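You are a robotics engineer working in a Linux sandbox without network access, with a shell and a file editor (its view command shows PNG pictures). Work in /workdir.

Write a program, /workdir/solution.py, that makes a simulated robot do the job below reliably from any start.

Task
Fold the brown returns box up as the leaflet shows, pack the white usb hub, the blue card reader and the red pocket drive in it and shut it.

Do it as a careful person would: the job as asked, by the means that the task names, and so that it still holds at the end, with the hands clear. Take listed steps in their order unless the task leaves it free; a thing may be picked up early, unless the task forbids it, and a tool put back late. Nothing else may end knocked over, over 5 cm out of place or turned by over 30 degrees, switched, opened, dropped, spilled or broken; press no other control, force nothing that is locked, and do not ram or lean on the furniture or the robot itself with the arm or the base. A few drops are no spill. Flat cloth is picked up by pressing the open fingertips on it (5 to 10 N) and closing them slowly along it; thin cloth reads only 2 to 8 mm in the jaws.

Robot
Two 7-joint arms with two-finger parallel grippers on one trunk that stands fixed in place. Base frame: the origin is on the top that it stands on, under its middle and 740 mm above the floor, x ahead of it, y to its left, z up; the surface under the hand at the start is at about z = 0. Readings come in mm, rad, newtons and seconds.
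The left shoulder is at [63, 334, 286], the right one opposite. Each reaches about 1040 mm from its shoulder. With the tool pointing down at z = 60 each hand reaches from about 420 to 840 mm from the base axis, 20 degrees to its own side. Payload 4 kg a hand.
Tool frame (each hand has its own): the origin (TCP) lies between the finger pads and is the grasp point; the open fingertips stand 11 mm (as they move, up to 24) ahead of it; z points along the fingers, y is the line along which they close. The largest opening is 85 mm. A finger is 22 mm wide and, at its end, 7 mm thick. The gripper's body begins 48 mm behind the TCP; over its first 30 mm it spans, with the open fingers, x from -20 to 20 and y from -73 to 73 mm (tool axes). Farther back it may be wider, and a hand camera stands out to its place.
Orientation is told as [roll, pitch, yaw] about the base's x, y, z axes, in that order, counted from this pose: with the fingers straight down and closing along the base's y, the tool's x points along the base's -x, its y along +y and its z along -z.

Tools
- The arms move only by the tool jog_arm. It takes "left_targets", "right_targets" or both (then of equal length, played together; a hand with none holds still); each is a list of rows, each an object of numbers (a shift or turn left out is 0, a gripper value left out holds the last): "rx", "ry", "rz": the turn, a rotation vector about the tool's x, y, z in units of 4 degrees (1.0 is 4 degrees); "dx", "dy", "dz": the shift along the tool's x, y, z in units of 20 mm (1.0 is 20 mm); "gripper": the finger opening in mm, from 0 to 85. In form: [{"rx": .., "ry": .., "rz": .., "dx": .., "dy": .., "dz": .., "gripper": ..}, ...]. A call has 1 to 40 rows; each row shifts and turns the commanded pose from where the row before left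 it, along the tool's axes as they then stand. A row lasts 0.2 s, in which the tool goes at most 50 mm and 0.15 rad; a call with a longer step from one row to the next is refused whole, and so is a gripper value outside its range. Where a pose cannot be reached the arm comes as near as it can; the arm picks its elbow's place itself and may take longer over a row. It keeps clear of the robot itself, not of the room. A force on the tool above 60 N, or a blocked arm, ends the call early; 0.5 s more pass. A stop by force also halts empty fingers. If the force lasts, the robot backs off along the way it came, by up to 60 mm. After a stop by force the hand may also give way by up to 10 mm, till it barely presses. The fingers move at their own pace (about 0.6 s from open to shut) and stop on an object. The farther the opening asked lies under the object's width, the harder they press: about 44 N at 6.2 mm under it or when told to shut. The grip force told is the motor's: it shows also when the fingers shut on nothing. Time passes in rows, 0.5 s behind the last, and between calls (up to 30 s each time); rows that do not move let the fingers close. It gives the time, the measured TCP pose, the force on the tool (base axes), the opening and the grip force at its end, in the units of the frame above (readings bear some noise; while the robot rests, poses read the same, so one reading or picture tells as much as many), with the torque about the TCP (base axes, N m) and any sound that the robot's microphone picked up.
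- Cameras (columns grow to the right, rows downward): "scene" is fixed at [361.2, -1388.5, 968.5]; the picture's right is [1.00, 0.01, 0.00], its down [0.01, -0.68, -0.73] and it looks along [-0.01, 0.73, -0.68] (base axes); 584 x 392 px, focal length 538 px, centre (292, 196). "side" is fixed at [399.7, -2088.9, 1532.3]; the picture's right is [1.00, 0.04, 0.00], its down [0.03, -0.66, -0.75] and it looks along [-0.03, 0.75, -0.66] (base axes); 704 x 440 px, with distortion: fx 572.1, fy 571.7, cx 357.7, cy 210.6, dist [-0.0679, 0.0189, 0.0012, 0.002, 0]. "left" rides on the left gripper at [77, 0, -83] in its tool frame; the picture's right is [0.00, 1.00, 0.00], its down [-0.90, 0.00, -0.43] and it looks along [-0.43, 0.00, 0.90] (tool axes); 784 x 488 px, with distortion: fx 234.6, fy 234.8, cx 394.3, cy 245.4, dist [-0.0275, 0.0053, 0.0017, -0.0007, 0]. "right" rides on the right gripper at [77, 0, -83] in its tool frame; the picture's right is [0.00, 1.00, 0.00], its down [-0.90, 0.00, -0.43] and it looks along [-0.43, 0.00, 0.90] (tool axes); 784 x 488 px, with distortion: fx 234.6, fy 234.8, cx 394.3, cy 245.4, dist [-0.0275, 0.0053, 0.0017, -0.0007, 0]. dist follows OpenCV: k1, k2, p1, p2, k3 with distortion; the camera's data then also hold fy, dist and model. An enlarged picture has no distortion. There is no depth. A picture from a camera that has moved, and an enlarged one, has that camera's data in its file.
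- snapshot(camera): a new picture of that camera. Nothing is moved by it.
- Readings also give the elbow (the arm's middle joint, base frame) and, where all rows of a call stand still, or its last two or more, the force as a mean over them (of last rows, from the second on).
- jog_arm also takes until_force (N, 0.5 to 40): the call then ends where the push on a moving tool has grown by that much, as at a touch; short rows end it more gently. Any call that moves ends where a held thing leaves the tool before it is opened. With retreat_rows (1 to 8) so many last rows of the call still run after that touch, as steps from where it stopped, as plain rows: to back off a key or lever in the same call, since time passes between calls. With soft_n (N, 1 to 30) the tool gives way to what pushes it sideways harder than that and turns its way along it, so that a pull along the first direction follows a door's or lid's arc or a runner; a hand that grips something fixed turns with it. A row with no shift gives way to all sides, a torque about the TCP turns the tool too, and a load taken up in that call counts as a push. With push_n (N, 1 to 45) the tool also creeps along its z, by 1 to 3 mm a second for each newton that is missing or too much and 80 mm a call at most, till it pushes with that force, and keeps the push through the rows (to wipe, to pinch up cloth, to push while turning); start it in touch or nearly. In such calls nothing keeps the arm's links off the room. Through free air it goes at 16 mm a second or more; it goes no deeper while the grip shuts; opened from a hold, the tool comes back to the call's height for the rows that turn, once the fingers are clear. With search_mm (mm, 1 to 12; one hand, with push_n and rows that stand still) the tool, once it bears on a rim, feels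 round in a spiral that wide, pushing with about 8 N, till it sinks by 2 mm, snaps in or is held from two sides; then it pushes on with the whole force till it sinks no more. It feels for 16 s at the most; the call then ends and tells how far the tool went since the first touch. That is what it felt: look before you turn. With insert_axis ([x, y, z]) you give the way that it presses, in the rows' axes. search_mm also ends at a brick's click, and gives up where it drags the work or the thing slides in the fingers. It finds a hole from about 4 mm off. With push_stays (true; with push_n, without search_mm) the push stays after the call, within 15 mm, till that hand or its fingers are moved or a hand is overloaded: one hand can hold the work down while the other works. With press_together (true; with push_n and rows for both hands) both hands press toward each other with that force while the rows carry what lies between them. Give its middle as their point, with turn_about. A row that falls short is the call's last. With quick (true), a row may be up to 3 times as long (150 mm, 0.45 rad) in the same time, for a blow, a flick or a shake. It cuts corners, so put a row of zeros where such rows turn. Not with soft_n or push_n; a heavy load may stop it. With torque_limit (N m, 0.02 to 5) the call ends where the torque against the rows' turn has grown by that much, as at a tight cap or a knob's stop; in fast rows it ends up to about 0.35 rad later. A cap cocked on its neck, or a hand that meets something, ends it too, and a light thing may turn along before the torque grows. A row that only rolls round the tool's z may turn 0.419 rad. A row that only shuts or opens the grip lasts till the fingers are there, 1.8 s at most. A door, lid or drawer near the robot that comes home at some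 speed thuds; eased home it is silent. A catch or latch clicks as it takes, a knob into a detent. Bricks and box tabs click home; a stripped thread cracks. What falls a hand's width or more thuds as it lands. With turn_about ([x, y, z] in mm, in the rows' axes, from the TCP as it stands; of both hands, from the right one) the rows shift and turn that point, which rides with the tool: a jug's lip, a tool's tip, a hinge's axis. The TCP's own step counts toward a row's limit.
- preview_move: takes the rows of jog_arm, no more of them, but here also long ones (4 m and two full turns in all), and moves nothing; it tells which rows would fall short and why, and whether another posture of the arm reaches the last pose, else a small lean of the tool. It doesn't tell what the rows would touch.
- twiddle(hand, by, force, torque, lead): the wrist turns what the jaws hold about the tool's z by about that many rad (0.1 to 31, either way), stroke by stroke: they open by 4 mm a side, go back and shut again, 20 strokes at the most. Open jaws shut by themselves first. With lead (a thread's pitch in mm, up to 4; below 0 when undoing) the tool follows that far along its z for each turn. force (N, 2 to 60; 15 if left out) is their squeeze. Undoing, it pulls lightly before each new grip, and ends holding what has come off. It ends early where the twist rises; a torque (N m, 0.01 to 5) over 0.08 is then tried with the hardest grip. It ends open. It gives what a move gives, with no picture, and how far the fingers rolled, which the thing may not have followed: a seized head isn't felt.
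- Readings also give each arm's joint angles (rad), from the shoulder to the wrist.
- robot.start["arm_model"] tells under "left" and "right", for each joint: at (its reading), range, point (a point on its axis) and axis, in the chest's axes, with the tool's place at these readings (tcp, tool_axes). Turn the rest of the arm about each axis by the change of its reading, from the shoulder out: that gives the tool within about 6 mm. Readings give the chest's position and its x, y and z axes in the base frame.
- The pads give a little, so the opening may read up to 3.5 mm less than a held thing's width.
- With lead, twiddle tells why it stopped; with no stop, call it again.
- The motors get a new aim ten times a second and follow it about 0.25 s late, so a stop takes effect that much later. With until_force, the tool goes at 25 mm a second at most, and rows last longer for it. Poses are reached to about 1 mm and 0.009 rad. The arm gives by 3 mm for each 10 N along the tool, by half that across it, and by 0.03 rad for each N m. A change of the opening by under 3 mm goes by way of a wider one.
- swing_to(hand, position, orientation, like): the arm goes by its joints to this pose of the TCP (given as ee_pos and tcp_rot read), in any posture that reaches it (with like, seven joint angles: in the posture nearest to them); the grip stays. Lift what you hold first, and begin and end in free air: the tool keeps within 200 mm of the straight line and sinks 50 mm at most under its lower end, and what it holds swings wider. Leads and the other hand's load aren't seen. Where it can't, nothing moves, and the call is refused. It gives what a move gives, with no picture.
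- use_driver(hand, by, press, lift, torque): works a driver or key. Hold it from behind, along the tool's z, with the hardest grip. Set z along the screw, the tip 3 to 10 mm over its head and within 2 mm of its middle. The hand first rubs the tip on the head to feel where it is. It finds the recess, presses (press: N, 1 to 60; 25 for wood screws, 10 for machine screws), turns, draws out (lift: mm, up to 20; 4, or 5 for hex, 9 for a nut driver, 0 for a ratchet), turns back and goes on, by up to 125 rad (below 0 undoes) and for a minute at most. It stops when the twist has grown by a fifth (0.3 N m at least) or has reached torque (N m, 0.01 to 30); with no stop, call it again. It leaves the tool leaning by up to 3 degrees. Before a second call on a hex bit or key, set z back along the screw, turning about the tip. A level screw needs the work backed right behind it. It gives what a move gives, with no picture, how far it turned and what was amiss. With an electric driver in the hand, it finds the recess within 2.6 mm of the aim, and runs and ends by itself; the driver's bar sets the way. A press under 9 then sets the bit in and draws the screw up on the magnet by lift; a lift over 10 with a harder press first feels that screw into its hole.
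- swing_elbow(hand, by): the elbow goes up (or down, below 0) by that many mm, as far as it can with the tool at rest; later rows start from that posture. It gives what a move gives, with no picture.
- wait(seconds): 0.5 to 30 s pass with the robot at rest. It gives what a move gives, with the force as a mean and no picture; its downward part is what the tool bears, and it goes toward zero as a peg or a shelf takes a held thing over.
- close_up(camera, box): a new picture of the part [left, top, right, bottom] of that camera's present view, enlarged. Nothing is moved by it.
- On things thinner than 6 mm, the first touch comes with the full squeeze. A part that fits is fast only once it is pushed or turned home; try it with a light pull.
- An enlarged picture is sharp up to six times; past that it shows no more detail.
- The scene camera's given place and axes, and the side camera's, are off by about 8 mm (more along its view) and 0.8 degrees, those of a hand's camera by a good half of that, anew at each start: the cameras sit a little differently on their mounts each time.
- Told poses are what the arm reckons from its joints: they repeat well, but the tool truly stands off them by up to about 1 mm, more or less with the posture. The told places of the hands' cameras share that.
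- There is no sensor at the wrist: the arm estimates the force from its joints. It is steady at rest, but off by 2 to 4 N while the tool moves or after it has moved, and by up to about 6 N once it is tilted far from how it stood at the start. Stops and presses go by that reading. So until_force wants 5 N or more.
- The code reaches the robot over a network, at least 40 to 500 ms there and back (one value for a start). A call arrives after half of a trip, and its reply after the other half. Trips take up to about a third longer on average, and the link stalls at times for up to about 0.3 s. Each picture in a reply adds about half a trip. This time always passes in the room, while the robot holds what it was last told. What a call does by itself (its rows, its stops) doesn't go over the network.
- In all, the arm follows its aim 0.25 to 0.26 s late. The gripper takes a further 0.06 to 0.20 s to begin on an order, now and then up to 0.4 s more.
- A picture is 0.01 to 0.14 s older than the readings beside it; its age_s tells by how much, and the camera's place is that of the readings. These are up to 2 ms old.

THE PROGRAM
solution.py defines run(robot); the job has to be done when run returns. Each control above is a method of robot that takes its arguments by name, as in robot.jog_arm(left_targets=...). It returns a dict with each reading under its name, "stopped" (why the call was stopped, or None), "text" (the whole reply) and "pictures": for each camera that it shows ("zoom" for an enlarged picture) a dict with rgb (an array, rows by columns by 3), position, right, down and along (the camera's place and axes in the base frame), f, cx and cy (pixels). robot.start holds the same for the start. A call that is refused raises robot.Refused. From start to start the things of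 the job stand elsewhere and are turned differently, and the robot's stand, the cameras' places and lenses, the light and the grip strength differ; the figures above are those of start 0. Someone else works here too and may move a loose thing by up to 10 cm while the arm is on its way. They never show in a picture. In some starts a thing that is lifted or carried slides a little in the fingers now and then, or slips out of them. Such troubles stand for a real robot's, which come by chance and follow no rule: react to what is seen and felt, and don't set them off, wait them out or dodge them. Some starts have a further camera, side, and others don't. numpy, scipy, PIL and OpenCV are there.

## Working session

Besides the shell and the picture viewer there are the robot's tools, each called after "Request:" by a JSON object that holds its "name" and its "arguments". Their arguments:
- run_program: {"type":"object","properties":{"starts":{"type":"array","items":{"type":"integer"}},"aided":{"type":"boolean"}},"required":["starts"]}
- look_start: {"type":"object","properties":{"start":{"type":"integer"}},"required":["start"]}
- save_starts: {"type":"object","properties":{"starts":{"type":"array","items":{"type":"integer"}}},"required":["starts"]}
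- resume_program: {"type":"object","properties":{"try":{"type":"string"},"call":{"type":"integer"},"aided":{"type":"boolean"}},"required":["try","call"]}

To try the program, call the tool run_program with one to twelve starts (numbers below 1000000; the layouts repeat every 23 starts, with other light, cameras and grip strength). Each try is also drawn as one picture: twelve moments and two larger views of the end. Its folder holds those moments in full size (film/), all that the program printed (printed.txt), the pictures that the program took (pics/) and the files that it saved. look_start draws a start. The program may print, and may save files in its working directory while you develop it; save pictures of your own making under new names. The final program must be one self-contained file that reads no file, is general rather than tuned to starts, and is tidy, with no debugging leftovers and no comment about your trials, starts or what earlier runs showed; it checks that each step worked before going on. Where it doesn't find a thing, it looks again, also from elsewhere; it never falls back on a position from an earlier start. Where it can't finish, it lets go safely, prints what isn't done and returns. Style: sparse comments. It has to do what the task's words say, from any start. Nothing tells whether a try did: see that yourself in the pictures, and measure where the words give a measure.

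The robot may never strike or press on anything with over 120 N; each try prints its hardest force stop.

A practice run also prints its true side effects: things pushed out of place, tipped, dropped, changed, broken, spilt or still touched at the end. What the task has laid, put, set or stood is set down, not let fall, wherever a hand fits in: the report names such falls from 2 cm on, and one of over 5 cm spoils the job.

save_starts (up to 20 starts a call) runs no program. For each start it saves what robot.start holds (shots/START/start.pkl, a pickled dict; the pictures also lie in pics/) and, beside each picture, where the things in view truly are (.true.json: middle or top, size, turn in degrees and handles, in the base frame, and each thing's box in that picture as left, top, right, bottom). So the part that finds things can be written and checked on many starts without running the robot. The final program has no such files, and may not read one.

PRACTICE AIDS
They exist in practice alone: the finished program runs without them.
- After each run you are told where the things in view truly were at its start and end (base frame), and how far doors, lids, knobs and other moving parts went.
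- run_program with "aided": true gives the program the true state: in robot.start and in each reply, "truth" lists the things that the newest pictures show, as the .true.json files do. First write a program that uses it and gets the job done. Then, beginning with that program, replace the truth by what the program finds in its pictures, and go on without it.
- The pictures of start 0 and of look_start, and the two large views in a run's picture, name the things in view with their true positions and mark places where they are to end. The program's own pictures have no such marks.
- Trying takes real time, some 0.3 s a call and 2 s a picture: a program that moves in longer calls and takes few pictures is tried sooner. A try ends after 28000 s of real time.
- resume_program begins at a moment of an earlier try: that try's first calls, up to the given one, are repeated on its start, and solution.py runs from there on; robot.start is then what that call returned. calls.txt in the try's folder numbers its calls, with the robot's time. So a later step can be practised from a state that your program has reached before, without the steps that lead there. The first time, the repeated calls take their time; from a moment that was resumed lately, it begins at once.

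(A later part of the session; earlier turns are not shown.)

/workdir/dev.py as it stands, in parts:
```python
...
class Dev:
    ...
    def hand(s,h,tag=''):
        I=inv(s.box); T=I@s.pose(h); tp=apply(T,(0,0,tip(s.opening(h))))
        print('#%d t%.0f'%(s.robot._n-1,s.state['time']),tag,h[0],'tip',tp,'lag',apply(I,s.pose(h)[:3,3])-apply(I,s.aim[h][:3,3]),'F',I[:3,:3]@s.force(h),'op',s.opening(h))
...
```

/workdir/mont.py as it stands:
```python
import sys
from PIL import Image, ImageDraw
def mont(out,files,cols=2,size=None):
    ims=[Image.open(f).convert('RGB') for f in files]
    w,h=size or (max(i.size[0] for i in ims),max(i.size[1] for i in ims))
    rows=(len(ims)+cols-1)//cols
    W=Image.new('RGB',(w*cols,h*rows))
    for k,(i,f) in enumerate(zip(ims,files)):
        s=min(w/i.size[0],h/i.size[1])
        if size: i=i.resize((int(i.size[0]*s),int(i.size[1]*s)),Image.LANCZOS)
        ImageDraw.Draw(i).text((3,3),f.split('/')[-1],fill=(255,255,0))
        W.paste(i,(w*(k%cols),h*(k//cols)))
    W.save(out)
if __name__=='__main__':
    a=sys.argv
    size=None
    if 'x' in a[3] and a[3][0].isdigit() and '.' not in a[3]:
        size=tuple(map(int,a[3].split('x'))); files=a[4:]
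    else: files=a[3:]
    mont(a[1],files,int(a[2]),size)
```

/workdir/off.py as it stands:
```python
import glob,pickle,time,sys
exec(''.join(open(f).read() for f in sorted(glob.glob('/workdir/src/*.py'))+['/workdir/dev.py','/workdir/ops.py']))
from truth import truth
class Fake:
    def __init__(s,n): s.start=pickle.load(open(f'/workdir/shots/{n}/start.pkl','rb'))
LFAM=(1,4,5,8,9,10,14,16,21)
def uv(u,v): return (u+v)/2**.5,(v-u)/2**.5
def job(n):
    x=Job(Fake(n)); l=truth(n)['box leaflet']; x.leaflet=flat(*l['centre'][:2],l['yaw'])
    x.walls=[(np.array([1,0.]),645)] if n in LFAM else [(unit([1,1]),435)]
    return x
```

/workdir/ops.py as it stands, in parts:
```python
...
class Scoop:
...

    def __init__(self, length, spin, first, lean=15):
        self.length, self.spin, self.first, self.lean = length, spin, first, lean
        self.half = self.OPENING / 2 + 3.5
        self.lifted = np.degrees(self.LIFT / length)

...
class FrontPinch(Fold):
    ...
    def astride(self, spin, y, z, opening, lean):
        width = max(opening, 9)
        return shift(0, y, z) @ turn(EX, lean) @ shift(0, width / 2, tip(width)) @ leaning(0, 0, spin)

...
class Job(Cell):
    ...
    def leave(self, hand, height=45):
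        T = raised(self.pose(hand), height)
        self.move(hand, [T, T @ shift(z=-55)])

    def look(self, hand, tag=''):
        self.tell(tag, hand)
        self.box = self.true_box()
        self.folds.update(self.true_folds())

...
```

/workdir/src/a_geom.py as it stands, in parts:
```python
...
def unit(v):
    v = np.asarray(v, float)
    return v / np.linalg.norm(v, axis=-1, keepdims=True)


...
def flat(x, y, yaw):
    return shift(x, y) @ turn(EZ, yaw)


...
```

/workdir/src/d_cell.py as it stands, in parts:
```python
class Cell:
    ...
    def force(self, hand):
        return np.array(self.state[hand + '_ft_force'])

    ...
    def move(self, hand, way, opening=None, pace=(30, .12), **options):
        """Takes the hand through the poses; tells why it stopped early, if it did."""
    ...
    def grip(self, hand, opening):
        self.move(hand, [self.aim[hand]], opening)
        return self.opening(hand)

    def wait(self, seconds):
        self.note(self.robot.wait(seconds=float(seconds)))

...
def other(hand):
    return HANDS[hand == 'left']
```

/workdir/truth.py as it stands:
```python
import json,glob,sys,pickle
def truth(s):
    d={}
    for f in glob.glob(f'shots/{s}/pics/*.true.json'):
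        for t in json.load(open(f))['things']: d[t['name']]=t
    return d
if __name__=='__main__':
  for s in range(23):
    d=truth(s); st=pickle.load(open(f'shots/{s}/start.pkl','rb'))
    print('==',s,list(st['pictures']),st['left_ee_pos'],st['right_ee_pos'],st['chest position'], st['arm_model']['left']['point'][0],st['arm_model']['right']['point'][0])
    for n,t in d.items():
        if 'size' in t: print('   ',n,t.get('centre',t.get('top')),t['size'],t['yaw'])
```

Request:
{"name": "resume_program", "arguments": {"try": "runs/043_start22", "call": 251, "aided": true}}

```text
start 22: the program ran to its end; ended at 612 s after 36 calls; force stops 0; side effects: none; picture: runs/046_start22/film.png
truly, at the start (base frame, mm): brown returns box middle [245.0, -306.0, 2.0], turned 44.0 degrees; white usb hub middle [475.0, -635.0, 9.0], turned 104.0 degrees; brown returns box inside top [244.0, -305.0, 3.0], turned 44.0 degrees; blue card reader middle [448.0, -490.0, 9.0], turned -36.0 degrees; red pocket drive middle [559.0, -428.0, 8.0], turned -60.0 degrees; box leaflet middle [420.0, -53.0, 133.0], turned -55.0 degrees; brown returns box inner wall middle [361.0, -427.0, 2.0], turned to -0.0 degrees (shut 90.0, open 0.0); brown returns box wall top middle [340.0, -405.0, 2.0], turned to -0.0 degrees (shut 90.0, open 0.0); brown returns box front wall middle [320.0, -384.0, 2.0], turned to -0.0 degrees (shut 90.0, open 0.0); brown returns box left front ear middle [231.0, -469.0, 2.0], turned to -0.0 degrees (shut 90.0, open 0.0); brown returns box right front ear middle [408.0, -298.0, 2.0], turned to -0.0 degrees (shut 90.0, open 0.0); brown returns box right side middle [333.0, -220.0, 2.0], turned to 0.0 degrees (shut 90.0, open 0.0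)
truly, at the end (base frame, mm): brown returns box middle [441.0, -508.0, 2.0], turned 35.0 degrees; white usb hub middle [523.0, -806.0, 9.0], turned 45.0 degrees; brown returns box inside top [440.0, -507.0, 3.0], turned 35.0 degrees; blue card reader middle [594.0, -721.0, 9.0], turned -135.0 degrees; red pocket drive middle [707.0, -396.0, 8.0], turned -135.0 degrees; brown returns box inner wall middle [492.0, -582.0, 62.0], turned to 42.7 degrees (shut 90.0, open 0.0); brown returns box wall top middle [506.0, -601.0, 46.0], turned to 56.6 degrees (shut 90.0, open 0.0); brown returns box lid middle [319.0, -335.0, 2.0], turned to 0.8 degrees (shut 90.0, open 0.0); brown returns box lid flap middle [263.0, -255.0, 2.0], turned to 1.0 degrees (shut 90.0, open 0.0); brown returns box front wall middle [497.0, -589.0, 22.0], turned to 51.6 degrees (shut 90.0, open 0.0); brown returns box left front ear middle [431.0, -612.0, 28.0], turned to 87.7 degrees (shut 90.0, open 0.0); brown returns box right front ear middle [541.0, -535.0, 28.0], turned to 87.3 degrees (shut 90.0, open 0.0); brown returns box right lid wing middle [410.0, -268.0, 2.0], turned to 0.9 degrees (shut 90.0, open 0.0); brown returns box left lid wing middle [225.0, -397.0, 2.0], turned to 0.8 degrees (shut 90.0, open 0.0); brown returns box left side middle [362.0, -564.0, 29.0], turned to 90.4 degrees (shut 90.0, open 0.0); brown returns box right side middle [520.0, -453.0, 29.0], turned to 89.9 degrees (shut 90.0, open 0.0)
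truly, parts that move: brown returns box inner wall turns from 90 (shut) to 0 (open) degrees: -0 at the start, -0 to 73.6 on the way, 42.7 at the end; brown returns box wall top turns from 90 (shut) to 0 (open) degrees: -0 at the start, -0 to 96.5 on the way, 56.6 at the end; brown returns box front wall turns from 90 (shut) to 0 (open) degrees: -0 at the start, -0 to 90.4 on the way, 51.6 at the end; brown returns box left front ear turns from 90 (shut) to 0 (open) degrees: -0 at the start, -0 to 90 on the way, 87.7 at the end; brown returns box right front ear turns from 90 (shut) to 0 (open) degrees: -0 at the start, -0 to 90 on the way, 87.3 at the end; brown returns box right side turns from 90 (shut) to 0 (open) degrees: 0 at the start, 0 to 90.1 on the way, 89.9 at the end; brown returns box lid turns from 90 (shut) to 0 (open) degrees: 0.7 at the start, 0 to 0.8 on the way, 0.8 at the end; brown returns box lid flap turns from 90 (shut) to 0 (open) degrees: 1.1 at the start, 1 to 1.1 on the way, 1 at the end
#1 t559  box [439.0, -504.0, 2.0] 35.0 0 inner=35 rim=56 front=51 ear--=88 ear+-=87 side-=91 side+=90
team 40 right 0 hold [  0.  250.   26.9] [  0.   0. -10.]
#9 t580 held l tip [ -0.9 246.3   2.5] lag [0. 0. 0.] F [ 4.2 13.4 30. ] op 0.0
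#10 t580  box [440.0, -508.0, 2.0] 35.0 0 ear-+=84
#11 t582  r tip [  -0.6 -103.1   56.9] lag [-0.6  0.  -0.3] F [-1.2  0.7  0.6] op 84.8
#12 t582 (-140, 36, 85, 30) box [440.0, -508.0, 2.0] 35.0 0 
#13 t586  r tip [ -0.3 -48.3  72. ] lag [-0.2 -1.  -0.4] F [-1.1 -2.3  0. ] op 85.3
#14 t586 (-82, 48, 85, 35) box [441.0, -508.0, 2.0] 35.0 0 front=88 ear--=90 ear+-=90
#15 t589  r tip [ -0.7 -66.7  59.7] lag [ 0.2 -1.5  0.2] F [-1.6  0.8  0.5] op 40.8
#16 t589 (-82, 48, 40, 35) box [441.0, -508.0, 2.0] 35.0 0 
#17 t591  r tip [ -1.1 -63.2  47.8] lag [-0.3 -0.6 -0.5] F [-0.5 -3.3  1. ] op 40.8
#18 t591 (-82, 42, 40, 18) box [441.0, -508.0, 2.0] 35.0 0 rim=62
#19 t593  r tip [ -1.1 -62.5  37.9] lag [-0.2 -0.9 -0.2] F [-0.3 -2.6  0.8] op 40.8
#20 t593 (-82, 38, 40, 0) box [441.0, -508.0, 2.0] 35.0 0 inner=43 rim=77 front=90
#21 t596  r tip [ -1.  -65.8  29.1] lag [-0.  -1.6  0. ] F [-0.5 -1.4  1. ] op 35.6
#22 t596 (-82, 29, 35, 0) box [441.0, -508.0, 2.0] 35.0 0 inner=50 rim=84
  #23 stopped in row 2 (right hand): the held thing left the tool; the commanded pose is now the stops so far: 1, the hardest at 60 N
#24 t598  r tip [ -0.8 -68.7  25.1] lag [-0.1 -1.7  3.1] F [-0.3 -2.6  4.9] op 29.1
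#25 t598 (-82, 22, 29, 0) box [441.0, -508.0, 2.0] 35.0 0 inner=53 rim=93
#26 t600  r tip [ -0.7 -71.5  24.3] lag [ 0.1 -0.6  2.7] F [-0.1  0.1  4.2] op 23.1
#27 t600 (-82.5, 21.5, 22, 0) box [441.0, -508.0, 2.0] 35.0 0 inner=58 rim=96
#28 t602  r tip [ -0.7 -74.6  24.6] lag [0.  2.4 3. ] F [0.8 6.3 6.7] op 18.7
#29 t602 (-82.5, 21.5, 0, 0) box [441.0, -508.0, 2.0] 35.0 0 inner=71 rim=91
#30 t605  r tip [ -0.7 -74.8  24.7] lag [0.2 2.2 3.1] F [-0.   4.2  7.1] op 18.5
#31 t605  box [441.0, -509.0, 2.0] 35.0 0 inner=74
#33 t607 open box [441.0, -509.0, 2.0] 35.0 0 inner=63 rim=82 front=87
#35 t610 free box [441.0, -509.0, 2.0] 35.0 0 inner=43 rim=57 front=52 ear--=88 ear+-=87
```

```bash
cd /workdir; python3 - <<'EOF'
s=open('ops.py').read()
a=s.index("    DOWN = "); b=s.index("    def __init__",a)
s=s[:a]+'''    DOWN = [(-82, 42, 40, 18), (-82, 38, 40, 0), (-82, 29, 35, 0), (-82, 20, 29, 0), (-82, 9, 26, 0)]
    SHUT = [(-82.5, 8, w, 0) for w in (0,)]

'''+s[b:]
open('ops.py','w').write(s)
EOF
./m
```

```text
(no output)
```

Request:
{"name": "resume_program", "arguments": {"try": "runs/043_start22", "call": 251, "aided": true}}

```text
start 22: the program ran to its end; ended at 611 s after 36 calls; force stops 0; side effects: none; picture: runs/047_start22/film.png
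truly, at the start (base frame, mm): brown returns box middle [245.0, -306.0, 2.0], turned 44.0 degrees; white usb hub middle [475.0, -635.0, 9.0], turned 104.0 degrees; brown returns box inside top [244.0, -305.0, 3.0], turned 44.0 degrees; blue card reader middle [448.0, -490.0, 9.0], turned -36.0 degrees; red pocket drive middle [559.0, -428.0, 8.0], turned -60.0 degrees; box leaflet middle [420.0, -53.0, 133.0], turned -55.0 degrees; brown returns box inner wall middle [361.0, -427.0, 2.0], turned to -0.0 degrees (shut 90.0, open 0.0); brown returns box wall top middle [340.0, -405.0, 2.0], turned to -0.0 degrees (shut 90.0, open 0.0); brown returns box front wall middle [320.0, -384.0, 2.0], turned to -0.0 degrees (shut 90.0, open 0.0); brown returns box left front ear middle [231.0, -469.0, 2.0], turned to -0.0 degrees (shut 90.0, open 0.0); brown returns box right front ear middle [408.0, -298.0, 2.0], turned to -0.0 degrees (shut 90.0, open 0.0); brown returns box right side middle [333.0, -220.0, 2.0], turned to 0.0 degrees (shut 90.0, open 0.0)
truly, at the end (base frame, mm): brown returns box middle [441.0, -508.0, 2.0], turned 35.0 degrees; white usb hub middle [523.0, -806.0, 9.0], turned 45.0 degrees; brown returns box inside top [440.0, -507.0, 4.0], turned 35.0 degrees; blue card reader middle [594.0, -721.0, 9.0], turned -135.0 degrees; red pocket drive middle [707.0, -396.0, 8.0], turned -135.0 degrees; brown returns box wall top middle [486.0, -573.0, 55.0], turned to 80.4 degrees (shut 90.0, open 0.0); brown returns box inner wall middle [484.0, -569.0, 30.0], turned to 98.7 degrees (shut 90.0, open 0.0); brown returns box front wall middle [488.0, -575.0, 28.0], turned to 89.6 degrees (shut 90.0, open 0.0); brown returns box lid middle [319.0, -335.0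, 2.0], turned to 1.6 degrees (shut 90.0, open 0.0); brown returns box lid flap middle [263.0, -254.0, 2.0], turned to 1.0 degrees (shut 90.0, open 0.0); brown returns box left front ear middle [431.0, -611.0, 28.0], turned to 89.6 degrees (shut 90.0, open 0.0); brown returns box right lid wing middle [410.0, -268.0, 2.0], turned to 0.9 degrees (shut 90.0, open 0.0); brown returns box left lid wing middle [225.0, -397.0, 2.0], turned to 0.8 degrees (shut 90.0, open 0.0); brown returns box right side middle [520.0, -453.0, 29.0], turned to 90.0 degrees (shut 90.0, open 0.0); brown returns box left side middle [362.0, -563.0, 29.0], turned to 90.5 degrees (shut 90.0, open 0.0); brown returns box back wall middle [379.0, -419.0, 2.0], turned to -2.1 degrees (shut 90.0, open 0.0)
truly, parts that move: brown returns box inner wall turns from 90 (shut) to 0 (open) degrees: -0 at the start, -0 to 99.8 on the way, 98.7 at the end; brown returns box wall top turns from 90 (shut) to 0 (open) degrees: -0 at the start, -0 to 96.9 on the way, 80.4 at the end; brown returns box front wall turns from 90 (shut) to 0 (open) degrees: -0 at the start, -0 to 90.5 on the way, 89.6 at the end; brown returns box left front ear turns from 90 (shut) to 0 (open) degrees: -0 at the start, -0 to 90 on the way, 89.6 at the end; brown returns box right front ear turns from 90 (shut) to 0 (open) degrees: -0 at the start, -0 to 90 on the way, 89.6 at the end; brown returns box right side turns from 90 (shut) to 0 (open) degrees: 0 at the start, 0 to 90.1 on the way, 90 at the end; brown returns box lid turns from 90 (shut) to 0 (open) degrees: 0.7 at the start, 0 to 1.9 on the way, 1.6 at the end; brown returns box lid flap turns from 90 (shut) to 0 (open) degrees: 1.1 at the start, 1 to 1.1 on the way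, 1 at the end
#1 t559  box [439.0, -504.0, 2.0] 35.0 0 inner=35 rim=56 front=51 ear--=88 ear+-=87 side-=91 side+=90
team 40 right 0 hold [  0.  250.   26.9] [  0.   0. -10.]
#9 t580 held l tip [ -0.6 246.6   2.5] lag [0. 0. 0.] F [ 5.3 13.  30.6] op 0.0
#10 t580  box [440.0, -507.0, 2.0] 35.0 0 ear-+=84
#11 t582  r tip [  -0.6 -102.    55.9] lag [-0.6  1.1 -1.3] F [-1.6  0.6  0.5] op 84.8
#12 t582 (-140, 36, 85, 30) box [440.0, -507.0, 2.0] 35.0 0 
#13 t586  r tip [ -0.5 -47.2  72.7] lag [-0.5  0.1  0.2] F [-0.7 -2.7 -0.6] op 85.3
#14 t586 (-82, 48, 85, 35) box [440.0, -507.0, 3.0] 35.0 1 front=90 ear--=90 ear+-=90
#15 t589  r tip [ -0.5 -65.5  59. ] lag [-0.5  0.2 -0.5] F [-0.9  0.6  0.6] op 40.8
#16 t589 (-82, 48, 40, 35) box [440.0, -507.0, 2.0] 35.0 1 
#17 t591  r tip [ -0.5 -63.4  47.9] lag [-0.5 -0.4 -0.4] F [-0.1 -4.3  0.7] op 40.8
#18 t591 (-82, 42, 40, 18) box [440.0, -507.0, 2.0] 35.0 0 rim=61
#19 t593  r tip [ -0.3 -62.8  39. ] lag [-0.3 -0.8  0.9] F [ 0.5 -4.2  2.7] op 40.8
#20 t593 (-82, 38, 40, 0) box [440.0, -508.0, 2.0] 35.0 0 inner=42 rim=76
#21 t595  r tip [  0.5 -64.8  31.8] lag [-0.1 -1.   2.7] F [-0.1 -3.6  6.1] op 35.6
#22 t595 (-82, 29, 35, 0) box [440.0, -508.0, 2.0] 35.0 0 inner=47 rim=84
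#23 t597  r tip [  1.1 -68.3  23.3] lag [ 0.5 -1.5  3.3] F [-1.4 -4.3  6.3] op 29.1
#24 t597 (-82, 20, 29, 0) box [440.0, -508.0, 2.0] 35.0 0 inner=51 rim=95
  #25 stopped in row 3 (right hand): the held thing left the tool; the commanded pose is now the stops so far: 1, the hardest at 60 N
#26 t600  r tip [  1.2 -69.7  11.3] lag [ 0.7 -1.5  2.3] F [ 0.7 -0.4  5.5] op 26.8
#27 t600 (-82, 9, 26, 0) box [440.0, -508.0, 2.0] 35.0 0 inner=60 rim=97
#28 t602  r tip [  1.5 -74.4  11.3] lag [0.9 2.2 3.2] F [-0.   7.5 10.3] op 18.7
#29 t602 (-82.5, 8, 0, 0) box [441.0, -508.0, 2.0] 35.0 0 inner=89 rim=80
#30 t605  r tip [  0.4 -74.9  11.4] lag [0.7 1.4 3.3] F [-0.5  4.4  9.1] op 17.2
#31 t605  box [441.0, -508.0, 2.0] 35.0 0 inner=94 rim=76
#33 t607 open box [441.0, -509.0, 2.0] 35.0 1 inner=100 lid=2 rim=80
#35 t610 free box [441.0, -509.0, 2.0] 35.0 1 back=-3
  #36  heard: click, click stops so far: 1, the hardest at 60 N
```

```bash
cd /workdir
mkdir -p bak; cp ops.py bak/ops_047.py; P=runs/047_start22/pics; F=($(ls $P/*.png)); echo ${#F[@]}; python3 mont.py v/a.png 2 ${F[-5]} ${F[-3]} ${F[-2]} ${F[-1]}; tail -9 runs/047_start22/calls.txt
```

```text
14
279 601.6 s jog_arm
280 602.0 s snapshot
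281 604.9 s wait
282 605.2 s snapshot
283 607.4 s jog_arm
284 607.6 s snapshot
285 609.5 s jog_arm
286 609.7 s snapshot
287 611.3 s jog_arm
```

View /workdir/v/a.png

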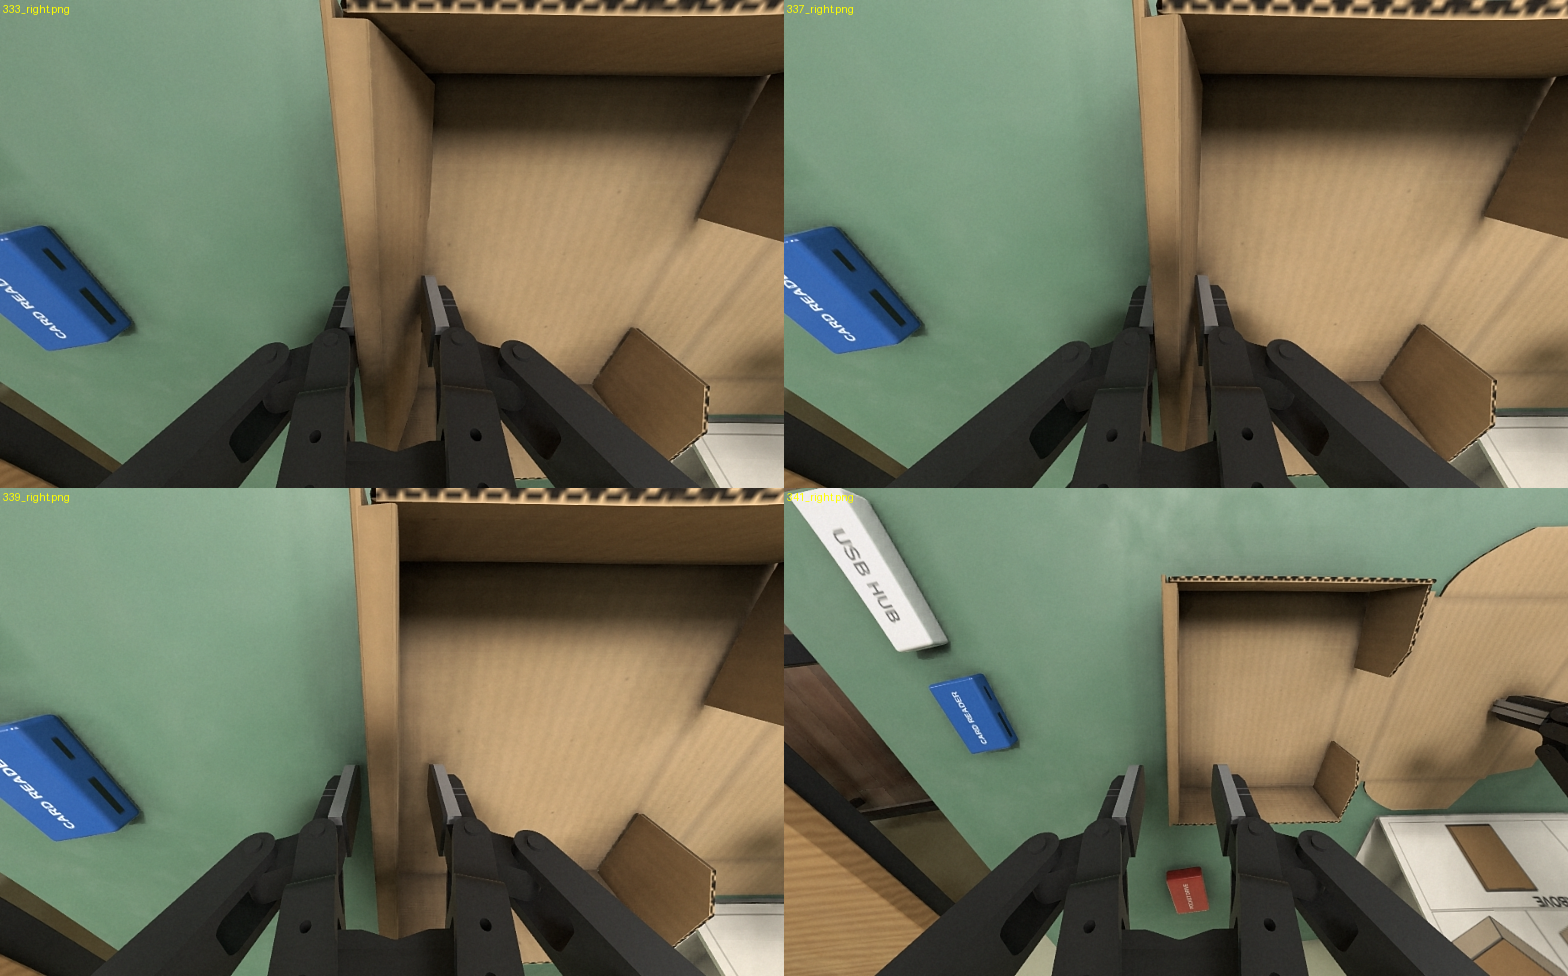

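```bash
cd /workdir; cat > e1.py <<'EOF'
class X(Dev,Job): pass
def run(robot):
    x=X(robot); x.leaflet=flat(420,-53,-55); h='right'; x.walls=[(unit([1,1]),435)]
    x.look(h); f=FrontPinch({}); B=x.box
    def go(steps,pace=(4,.03)):
        if x.move(h,[B@f.astride(0,*a) for a in steps],[a[2] for a in steps],pace=pace): x.move(h,[B@f.astride(0,*steps[-1])],pace=pace)
        x.hand(h); x.look(h,steps[-1])
    go([(-85,13,28,-7)])
    go([(-85,13,20,-5),(-84,13,14,-2),(-83,13,0,0),(-83,13,0,3)])
    for k in range(2): x.wait(1); x.hand(h); x.look(h)
    go([(-83,13,0,0)])
    x.grip(h,30); x.look(h,'open'); x.wait(3); x.look(h)
    x.leave(h); x.look(h,'free'); x.leave(other(h))
EOF
./m; sed -n 276,279p runs/047_start22/calls.txt
```

```text
276 598.5 s jog_arm
277 599.8 s jog_arm
278 600.0 s snapshot
279 601.6 s jog_arm
```

Request:
{"name": "resume_program", "arguments": {"try": "runs/047_start22", "call": 278, "aided": true}}

```text
start 22: the program ran to its end; ended at 621 s after 18 calls; force stops 0; side effects: none; picture: runs/048_start22/film.png
truly, at the start (base frame, mm): brown returns box middle [245.0, -306.0, 2.0], turned 44.0 degrees; white usb hub middle [475.0, -635.0, 9.0], turned 104.0 degrees; brown returns box inside top [244.0, -305.0, 3.0], turned 44.0 degrees; blue card reader middle [448.0, -490.0, 9.0], turned -36.0 degrees; red pocket drive middle [559.0, -428.0, 8.0], turned -60.0 degrees; box leaflet middle [420.0, -53.0, 133.0], turned -55.0 degrees; brown returns box inner wall middle [361.0, -427.0, 2.0], turned to -0.0 degrees (shut 90.0, open 0.0); brown returns box wall top middle [340.0, -405.0, 2.0], turned to -0.0 degrees (shut 90.0, open 0.0); brown returns box front wall middle [320.0, -384.0, 2.0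], turned to -0.0 degrees (shut 90.0, open 0.0); brown returns box left front ear middle [231.0, -469.0, 2.0], turned to -0.0 degrees (shut 90.0, open 0.0); brown returns box right front ear middle [408.0, -298.0, 2.0], turned to -0.0 degrees (shut 90.0, open 0.0); brown returns box right side middle [333.0, -220.0, 2.0], turned to 0.0 degrees (shut 90.0, open 0.0)
truly, at the end (base frame, mm): brown returns box middle [440.0, -509.0, 2.0], turned 35.0 degrees; white usb hub middle [523.0, -806.0, 9.0], turned 45.0 degrees; brown returns box inside top [439.0, -507.0, 3.0], turned 35.0 degrees; blue card reader middle [594.0, -721.0, 9.0], turned -135.0 degrees; red pocket drive middle [707.0, -396.0, 8.0], turned -135.0 degrees; brown returns box wall top middle [485.0, -573.0, 55.0], turned to 77.3 degrees (shut 90.0, open 0.0); brown returns box inner wall middle [482.0, -570.0, 30.0], turned to 101.7 degrees (shut 90.0, open 0.0); brown returns box front wall middle [487.0, -576.0, 28.0], turned to 89.6 degrees (shut 90.0, open 0.0); brown returns box lid middle [319.0, -335.0, 2.0], turned to 0.7 degrees (shut 90.0, open 0.0); brown returns box lid flap middle [263.0, -254.0, 2.0], turned to 1.0 degrees (shut 90.0, open 0.0); brown returns box left front ear middle [430.0, -611.0, 28.0], turned to 89.6 degrees (shut 90.0, open 0.0); brown returns box right lid wing middle [410.0, -268.0, 2.0], turned to 0.9 degrees (shut 90.0, open 0.0); brown returns box left lid wing middle [225.0, -397.0, 2.0], turned to 0.8 degrees (shut 90.0, open 0.0); brown returns box right side middle [519.0, -454.0, 29.0], turned to 90.0 degrees (shut 90.0, open 0.0); brown returns box left side middle [361.0, -564.0, 29.0], turned to 90.4 degrees (shut 90.0, open 0.0); brown returns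 box back wall middle [378.0, -420.0, 2.0], turned to -0.9 degrees (shut 90.0, open 0.0)
truly, parts that move: brown returns box inner wall turns from 90 (shut) to 0 (open) degrees: -0 at the start, -0 to 110.4 on the way, 101.7 at the end; brown returns box wall top turns from 90 (shut) to 0 (open) degrees: -0 at the start, -0 to 96.9 on the way, 77.3 at the end; brown returns box front wall turns from 90 (shut) to 0 (open) degrees: -0 at the start, -0 to 90.5 on the way, 89.6 at the end; brown returns box left front ear turns from 90 (shut) to 0 (open) degrees: -0 at the start, -0 to 90 on the way, 89.6 at the end; brown returns box right front ear turns from 90 (shut) to 0 (open) degrees: -0 at the start, -0 to 90 on the way, 89.6 at the end; brown returns box right side turns from 90 (shut) to 0 (open) degrees: 0 at the start, 0 to 90.1 on the way, 90 at the end; brown returns box lid turns from 90 (shut) to 0 (open) degrees: 0.7 at the start, 0 to 5.3 on the way, 0.7 at the end; brown returns box lid flap turns from 90 (shut) to 0 (open) degrees: 1.1 at the start, 1 to 1.1 on the way, 1 at the end
#1 t600  box [440.0, -508.0, 2.0] 35.0 0 inner=60 front=90 rim=97 ear+-=90 ear--=90 side+=90 side-=90
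#2 t603  r tip [  1.1 -70.9  11.4] lag [ 1.  0. -0.] F [ 2.2 -3.8  1.6] op 30.4
#3 t603 (-85, 13, 28, -7) box [440.0, -508.0, 3.0] 35.0 1 inner=63 rim=95
#4 t605  r tip [ -0.  -78.8  11.1] lag [-0.   0.1 -2.1] F [ 1.7 -1.6 -1. ] op 9.1
#5 t605 (-83, 13, 0, 3) box [440.0, -508.0, 4.0] 35.0 2 inner=110 rim=70 lid=5
#6 t608  r tip [ -0.4 -78.9  11.1] lag [-0.5 -0.1 -2.1] F [-0.8 -1.8 -1.1] op 9.1
#7 t608  box [440.0, -509.0, 4.0] 35.0 2 
#8 t610  r tip [ -0.1 -78.4  11.1] lag [-0.8 -0.4 -2.1] F [ 1.9 -1.5 -0.9] op 9.1
#9 t610  box [440.0, -509.0, 4.0] 35.0 2 
#10 t611  r tip [ -0.2 -78.7  11.1] lag [-0.9 -0.9 -1.9] F [ 1.8 -5.6  0. ] op 9.1
#11 t611 (-83, 13, 0, 0) box [440.0, -509.0, 2.0] 35.0 0 rim=71 lid=0
#13 t613 open box [440.0, -509.0, 2.0] 35.0 0 inner=103 rim=76
#15 t617  box [440.0, -509.0, 2.0] 35.0 0 
#17 t619 free box [440.0, -509.0, 2.0] 35.0 0 inner=102 rim=77
```

```bash
cd /workdir
ls v | tr '\n' ' '; ls pics | head
```

```text
a.png m.png scenes0.png scenes1.png 
```

```bash
cd /workdir; ls runs/00[1-4]*/pics | head -40; python3 - <<'EOF'
import glob
from PIL import Image
for f in sorted(glob.glob('runs/*/pics/*zoom*.png'))[:12]: print(f,Image.open(f).size)
EOF
```

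```text
runs/003_start2/pics:
000_left.json
000_left.png
000_right.json
000_right.png
000_scene.json
000_scene.png
000_side.json
000_side.png
001_zoom.json
001_zoom.png
002_zoom.json
002_zoom.png
003_zoom.json
003_zoom.png
004_zoom.json
004_zoom.png
005_zoom.json
005_zoom.png
006_zoom.json
006_zoom.png

runs/004_start20/pics:
000_left.json
000_left.png
000_right.json
000_right.png
000_scene.json
000_scene.png
000_side.json
000_side.png
002_right.json
002_right.png
006_zoom.json
006_zoom.png
009_scene.json
009_scene.png
011_scene.json
011_scene.png
runs/003_start2/pics/001_zoom.png (584, 392)
runs/003_start2/pics/002_zoom.png (584, 392)
runs/003_start2/pics/003_zoom.png (584, 392)
runs/003_start2/pics/004_zoom.png (584, 392)
runs/003_start2/pics/005_zoom.png (584, 392)
runs/003_start2/pics/006_zoom.png (584, 392)
runs/004_start20/pics/006_zoom.png (584, 392)
runs/005_start20/pics/017_zoom.png (584, 392)
runs/006_start20/pics/003_zoom.png (584, 392)
runs/006_start20/pics/005_zoom.png (584, 392)
runs/006_start20/pics/007_zoom.png (584, 392)
runs/006_start20/pics/008_zoom.png (584, 392)
```

```bash
cd /workdir; P=runs/003_start2/pics; python3 mont.py v/a.png 3 $P/001_zoom.png $P/002_zoom.png $P/003_zoom.png $P/004_zoom.png $P/005_zoom.png $P/006_zoom.png
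```

```text
(no output)
```

View /workdir/v/a.png

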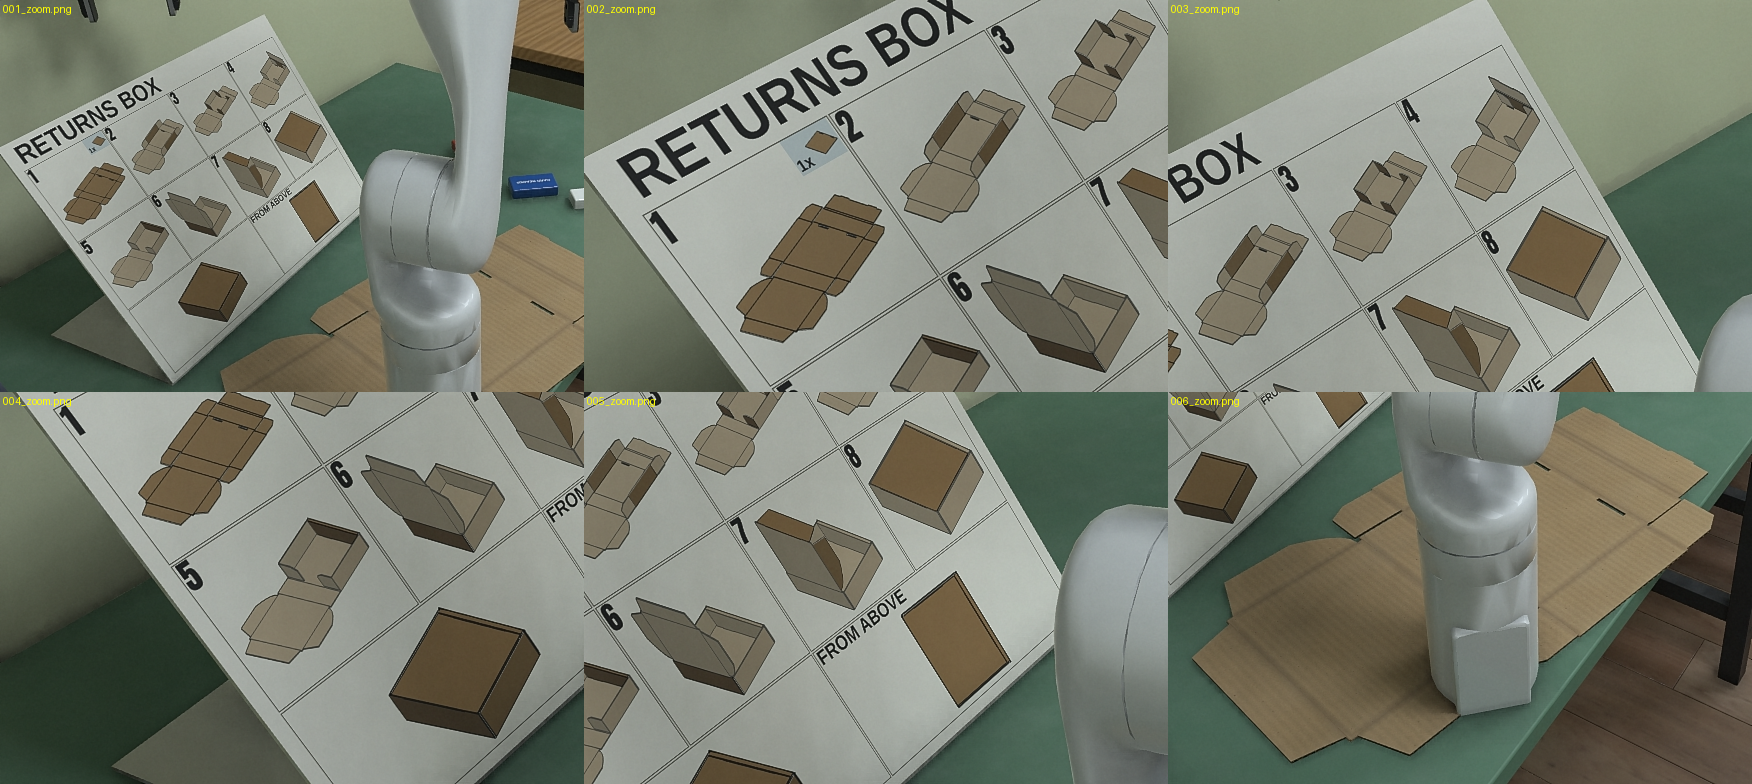

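```bash
cd /workdir && cat m && wc -l src/*.py ops.py dev.py e1.py off.py && cat src/a_geom.py src/c_blank.py
```

```text
#!/bin/bash
cd /workdir; cat src/*.py dev.py ops.py e1.py > solution.py; python3 -m py_compile solution.py
   75 src/a_geom.py
  103 src/b_arm.py
   54 src/c_blank.py
  201 src/d_cell.py
  361 ops.py
   39 dev.py
   13 e1.py
   11 off.py
  857 total
import numpy as np
import cv2
from scipy.optimize import least_squares
from scipy.spatial.transform import Rotation as Rot

HANDS = ('left', 'right')
EX, EY, EZ = np.eye(3)
TOOL_DOWN = np.diag([-1., 1., -1.])


class Failed(Exception):
    pass


def unit(v):
    v = np.asarray(v, float)
    return v / np.linalg.norm(v, axis=-1, keepdims=True)


def rigid(R, p):
    T = np.eye(4)
    T[:3, :3], T[:3, 3] = R, p
    return T


def shift(x=0., y=0., z=0.):
    return rigid(np.eye(3), (x, y, z))


def turn(axis, deg, about=(0., 0., 0.)):
    R = cv2.Rodrigues(unit(axis) * np.radians(deg))[0]
    return rigid(R, about - R @ np.asarray(about, float))


def flat(x, y, yaw):
    return shift(x, y) @ turn(EZ, yaw)


def yaw_of(T):
    return np.degrees(np.arctan2(T[1, 0], T[0, 0]))


def apply(T, P):
    return np.asarray(P, float) @ T[:3, :3].T + T[:3, 3]


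def inv(T):
    return rigid(T[:3, :3].T, -T[:3, :3].T @ T[:3, 3])


def tool(p, z, x):
    z = unit(z)
    x = unit(np.asarray(x, float) - z * (z @ np.asarray(x, float)))
    return rigid(np.stack([x, np.cross(z, x), z], 1), p)


def apart(A, B):
    return np.linalg.norm(B[:3, 3] - A[:3, 3]), Rot.from_matrix(A[:3, :3].T @ B[:3, :3]).magnitude()


def between(A, B, n):
    spin = Rot.from_matrix(A[:3, :3].T @ B[:3, :3]).as_rotvec()
    return [rigid(A[:3, :3] @ cv2.Rodrigues(spin * t)[0], A[:3, 3] + (B[:3, 3] - A[:3, 3]) * t)
            for t in np.arange(1, n + 1) / n]


def tip(opening):
    """How far the fingertips stand ahead of the TCP."""
    return np.sqrt(57.5 ** 2 - (37 - (85.4 - opening) / 2) ** 2) - 33.3


def segment_distance(P, a, b):
    a, d = np.asarray(a, float), np.subtract(b, a)
    t = np.clip((P - a) @ d / (d @ d), 0, 1)
    return np.linalg.norm(P - a - t[..., None] * d, axis=-1)


BOARD = 3.


def mirrored(points, s):
    return [(s * x, y) for x, y in points]


def symmetric(half):
    return half + mirrored(half[::-1], -1)


def make_panels():
    """name: parent, a point of the crease, the way outward, outline; all in the flat blank."""
    panels = {
        'base': (None, (0, 0), (0, 1), symmetric([(96.5, -81.5), (96.5, 81.5)])),
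        'front': ('base', (0, -81.5), (0, -1), symmetric([(96.5, -81.5), (96.5, -134.5)])),
        'rim': ('front', (0, -134.5), (0, -1), symmetric([(96.5, -134.5), (96.5, -141.2)])),
        'inner': ('rim', (0, -141.2), (0, -1), symmetric([(94, -141.2), (94, -193.4)])),
        'back': ('base', (0, 81.5), (0, 1), symmetric([(96.5, 81.5), (96.5, 134.6)])),
        'lid': ('back', (0, 134.6), (0, 1), symmetric([(92, 134.6), (92, 287.8)])),
        'flap': ('lid', (0, 287.8), (0, 1), symmetric([(90, 287.8), (90, 331.6)]))}
    for s in (-1, 1):
        panels['side', s] = ('base', (s * 96.5, 0), (s, 0),
                             mirrored([(96.5, -78), (150, -78), (150, 78), (96.5, 78)], s))
        panels['wing', s] = ('lid', (s * 92, 227), (s, 0),
                             mirrored([(92, 140), (133, 200), (133, 280), (92, 284)], s))
        for e in (-1, 1):
            panels['ear', s, e] = (('side', s), (s * 123, e * 78), (0, e),
                                   mirrored([(100, e * 78), (149, e * 78), (146, e * 137), (103, e * 137)], s))
    return panels


PANELS = make_panels()


def crease_turn(name, deg):
    _, point, out, _ = PANELS[name]
    return turn(np.cross((*out, 0), EZ), deg, (*point, BOARD / 2))


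def panel_frame(name, folds):
    """Takes points of the flat blank to where that panel's points are with these folds."""
    if name == 'base':
        return np.eye(4)
    return panel_frame(PANELS[name][0], folds) @ crease_turn(name, folds.get(name, 0.))


def panel_distance(P, frame, name):
    outline = np.array(PANELS[name][3])
    low, high = np.append(outline.min(0), 0), np.append(outline.max(0), BOARD)
    local = apply(inv(frame), P)
    return np.linalg.norm(local - np.clip(local, low, high), axis=-1)
```

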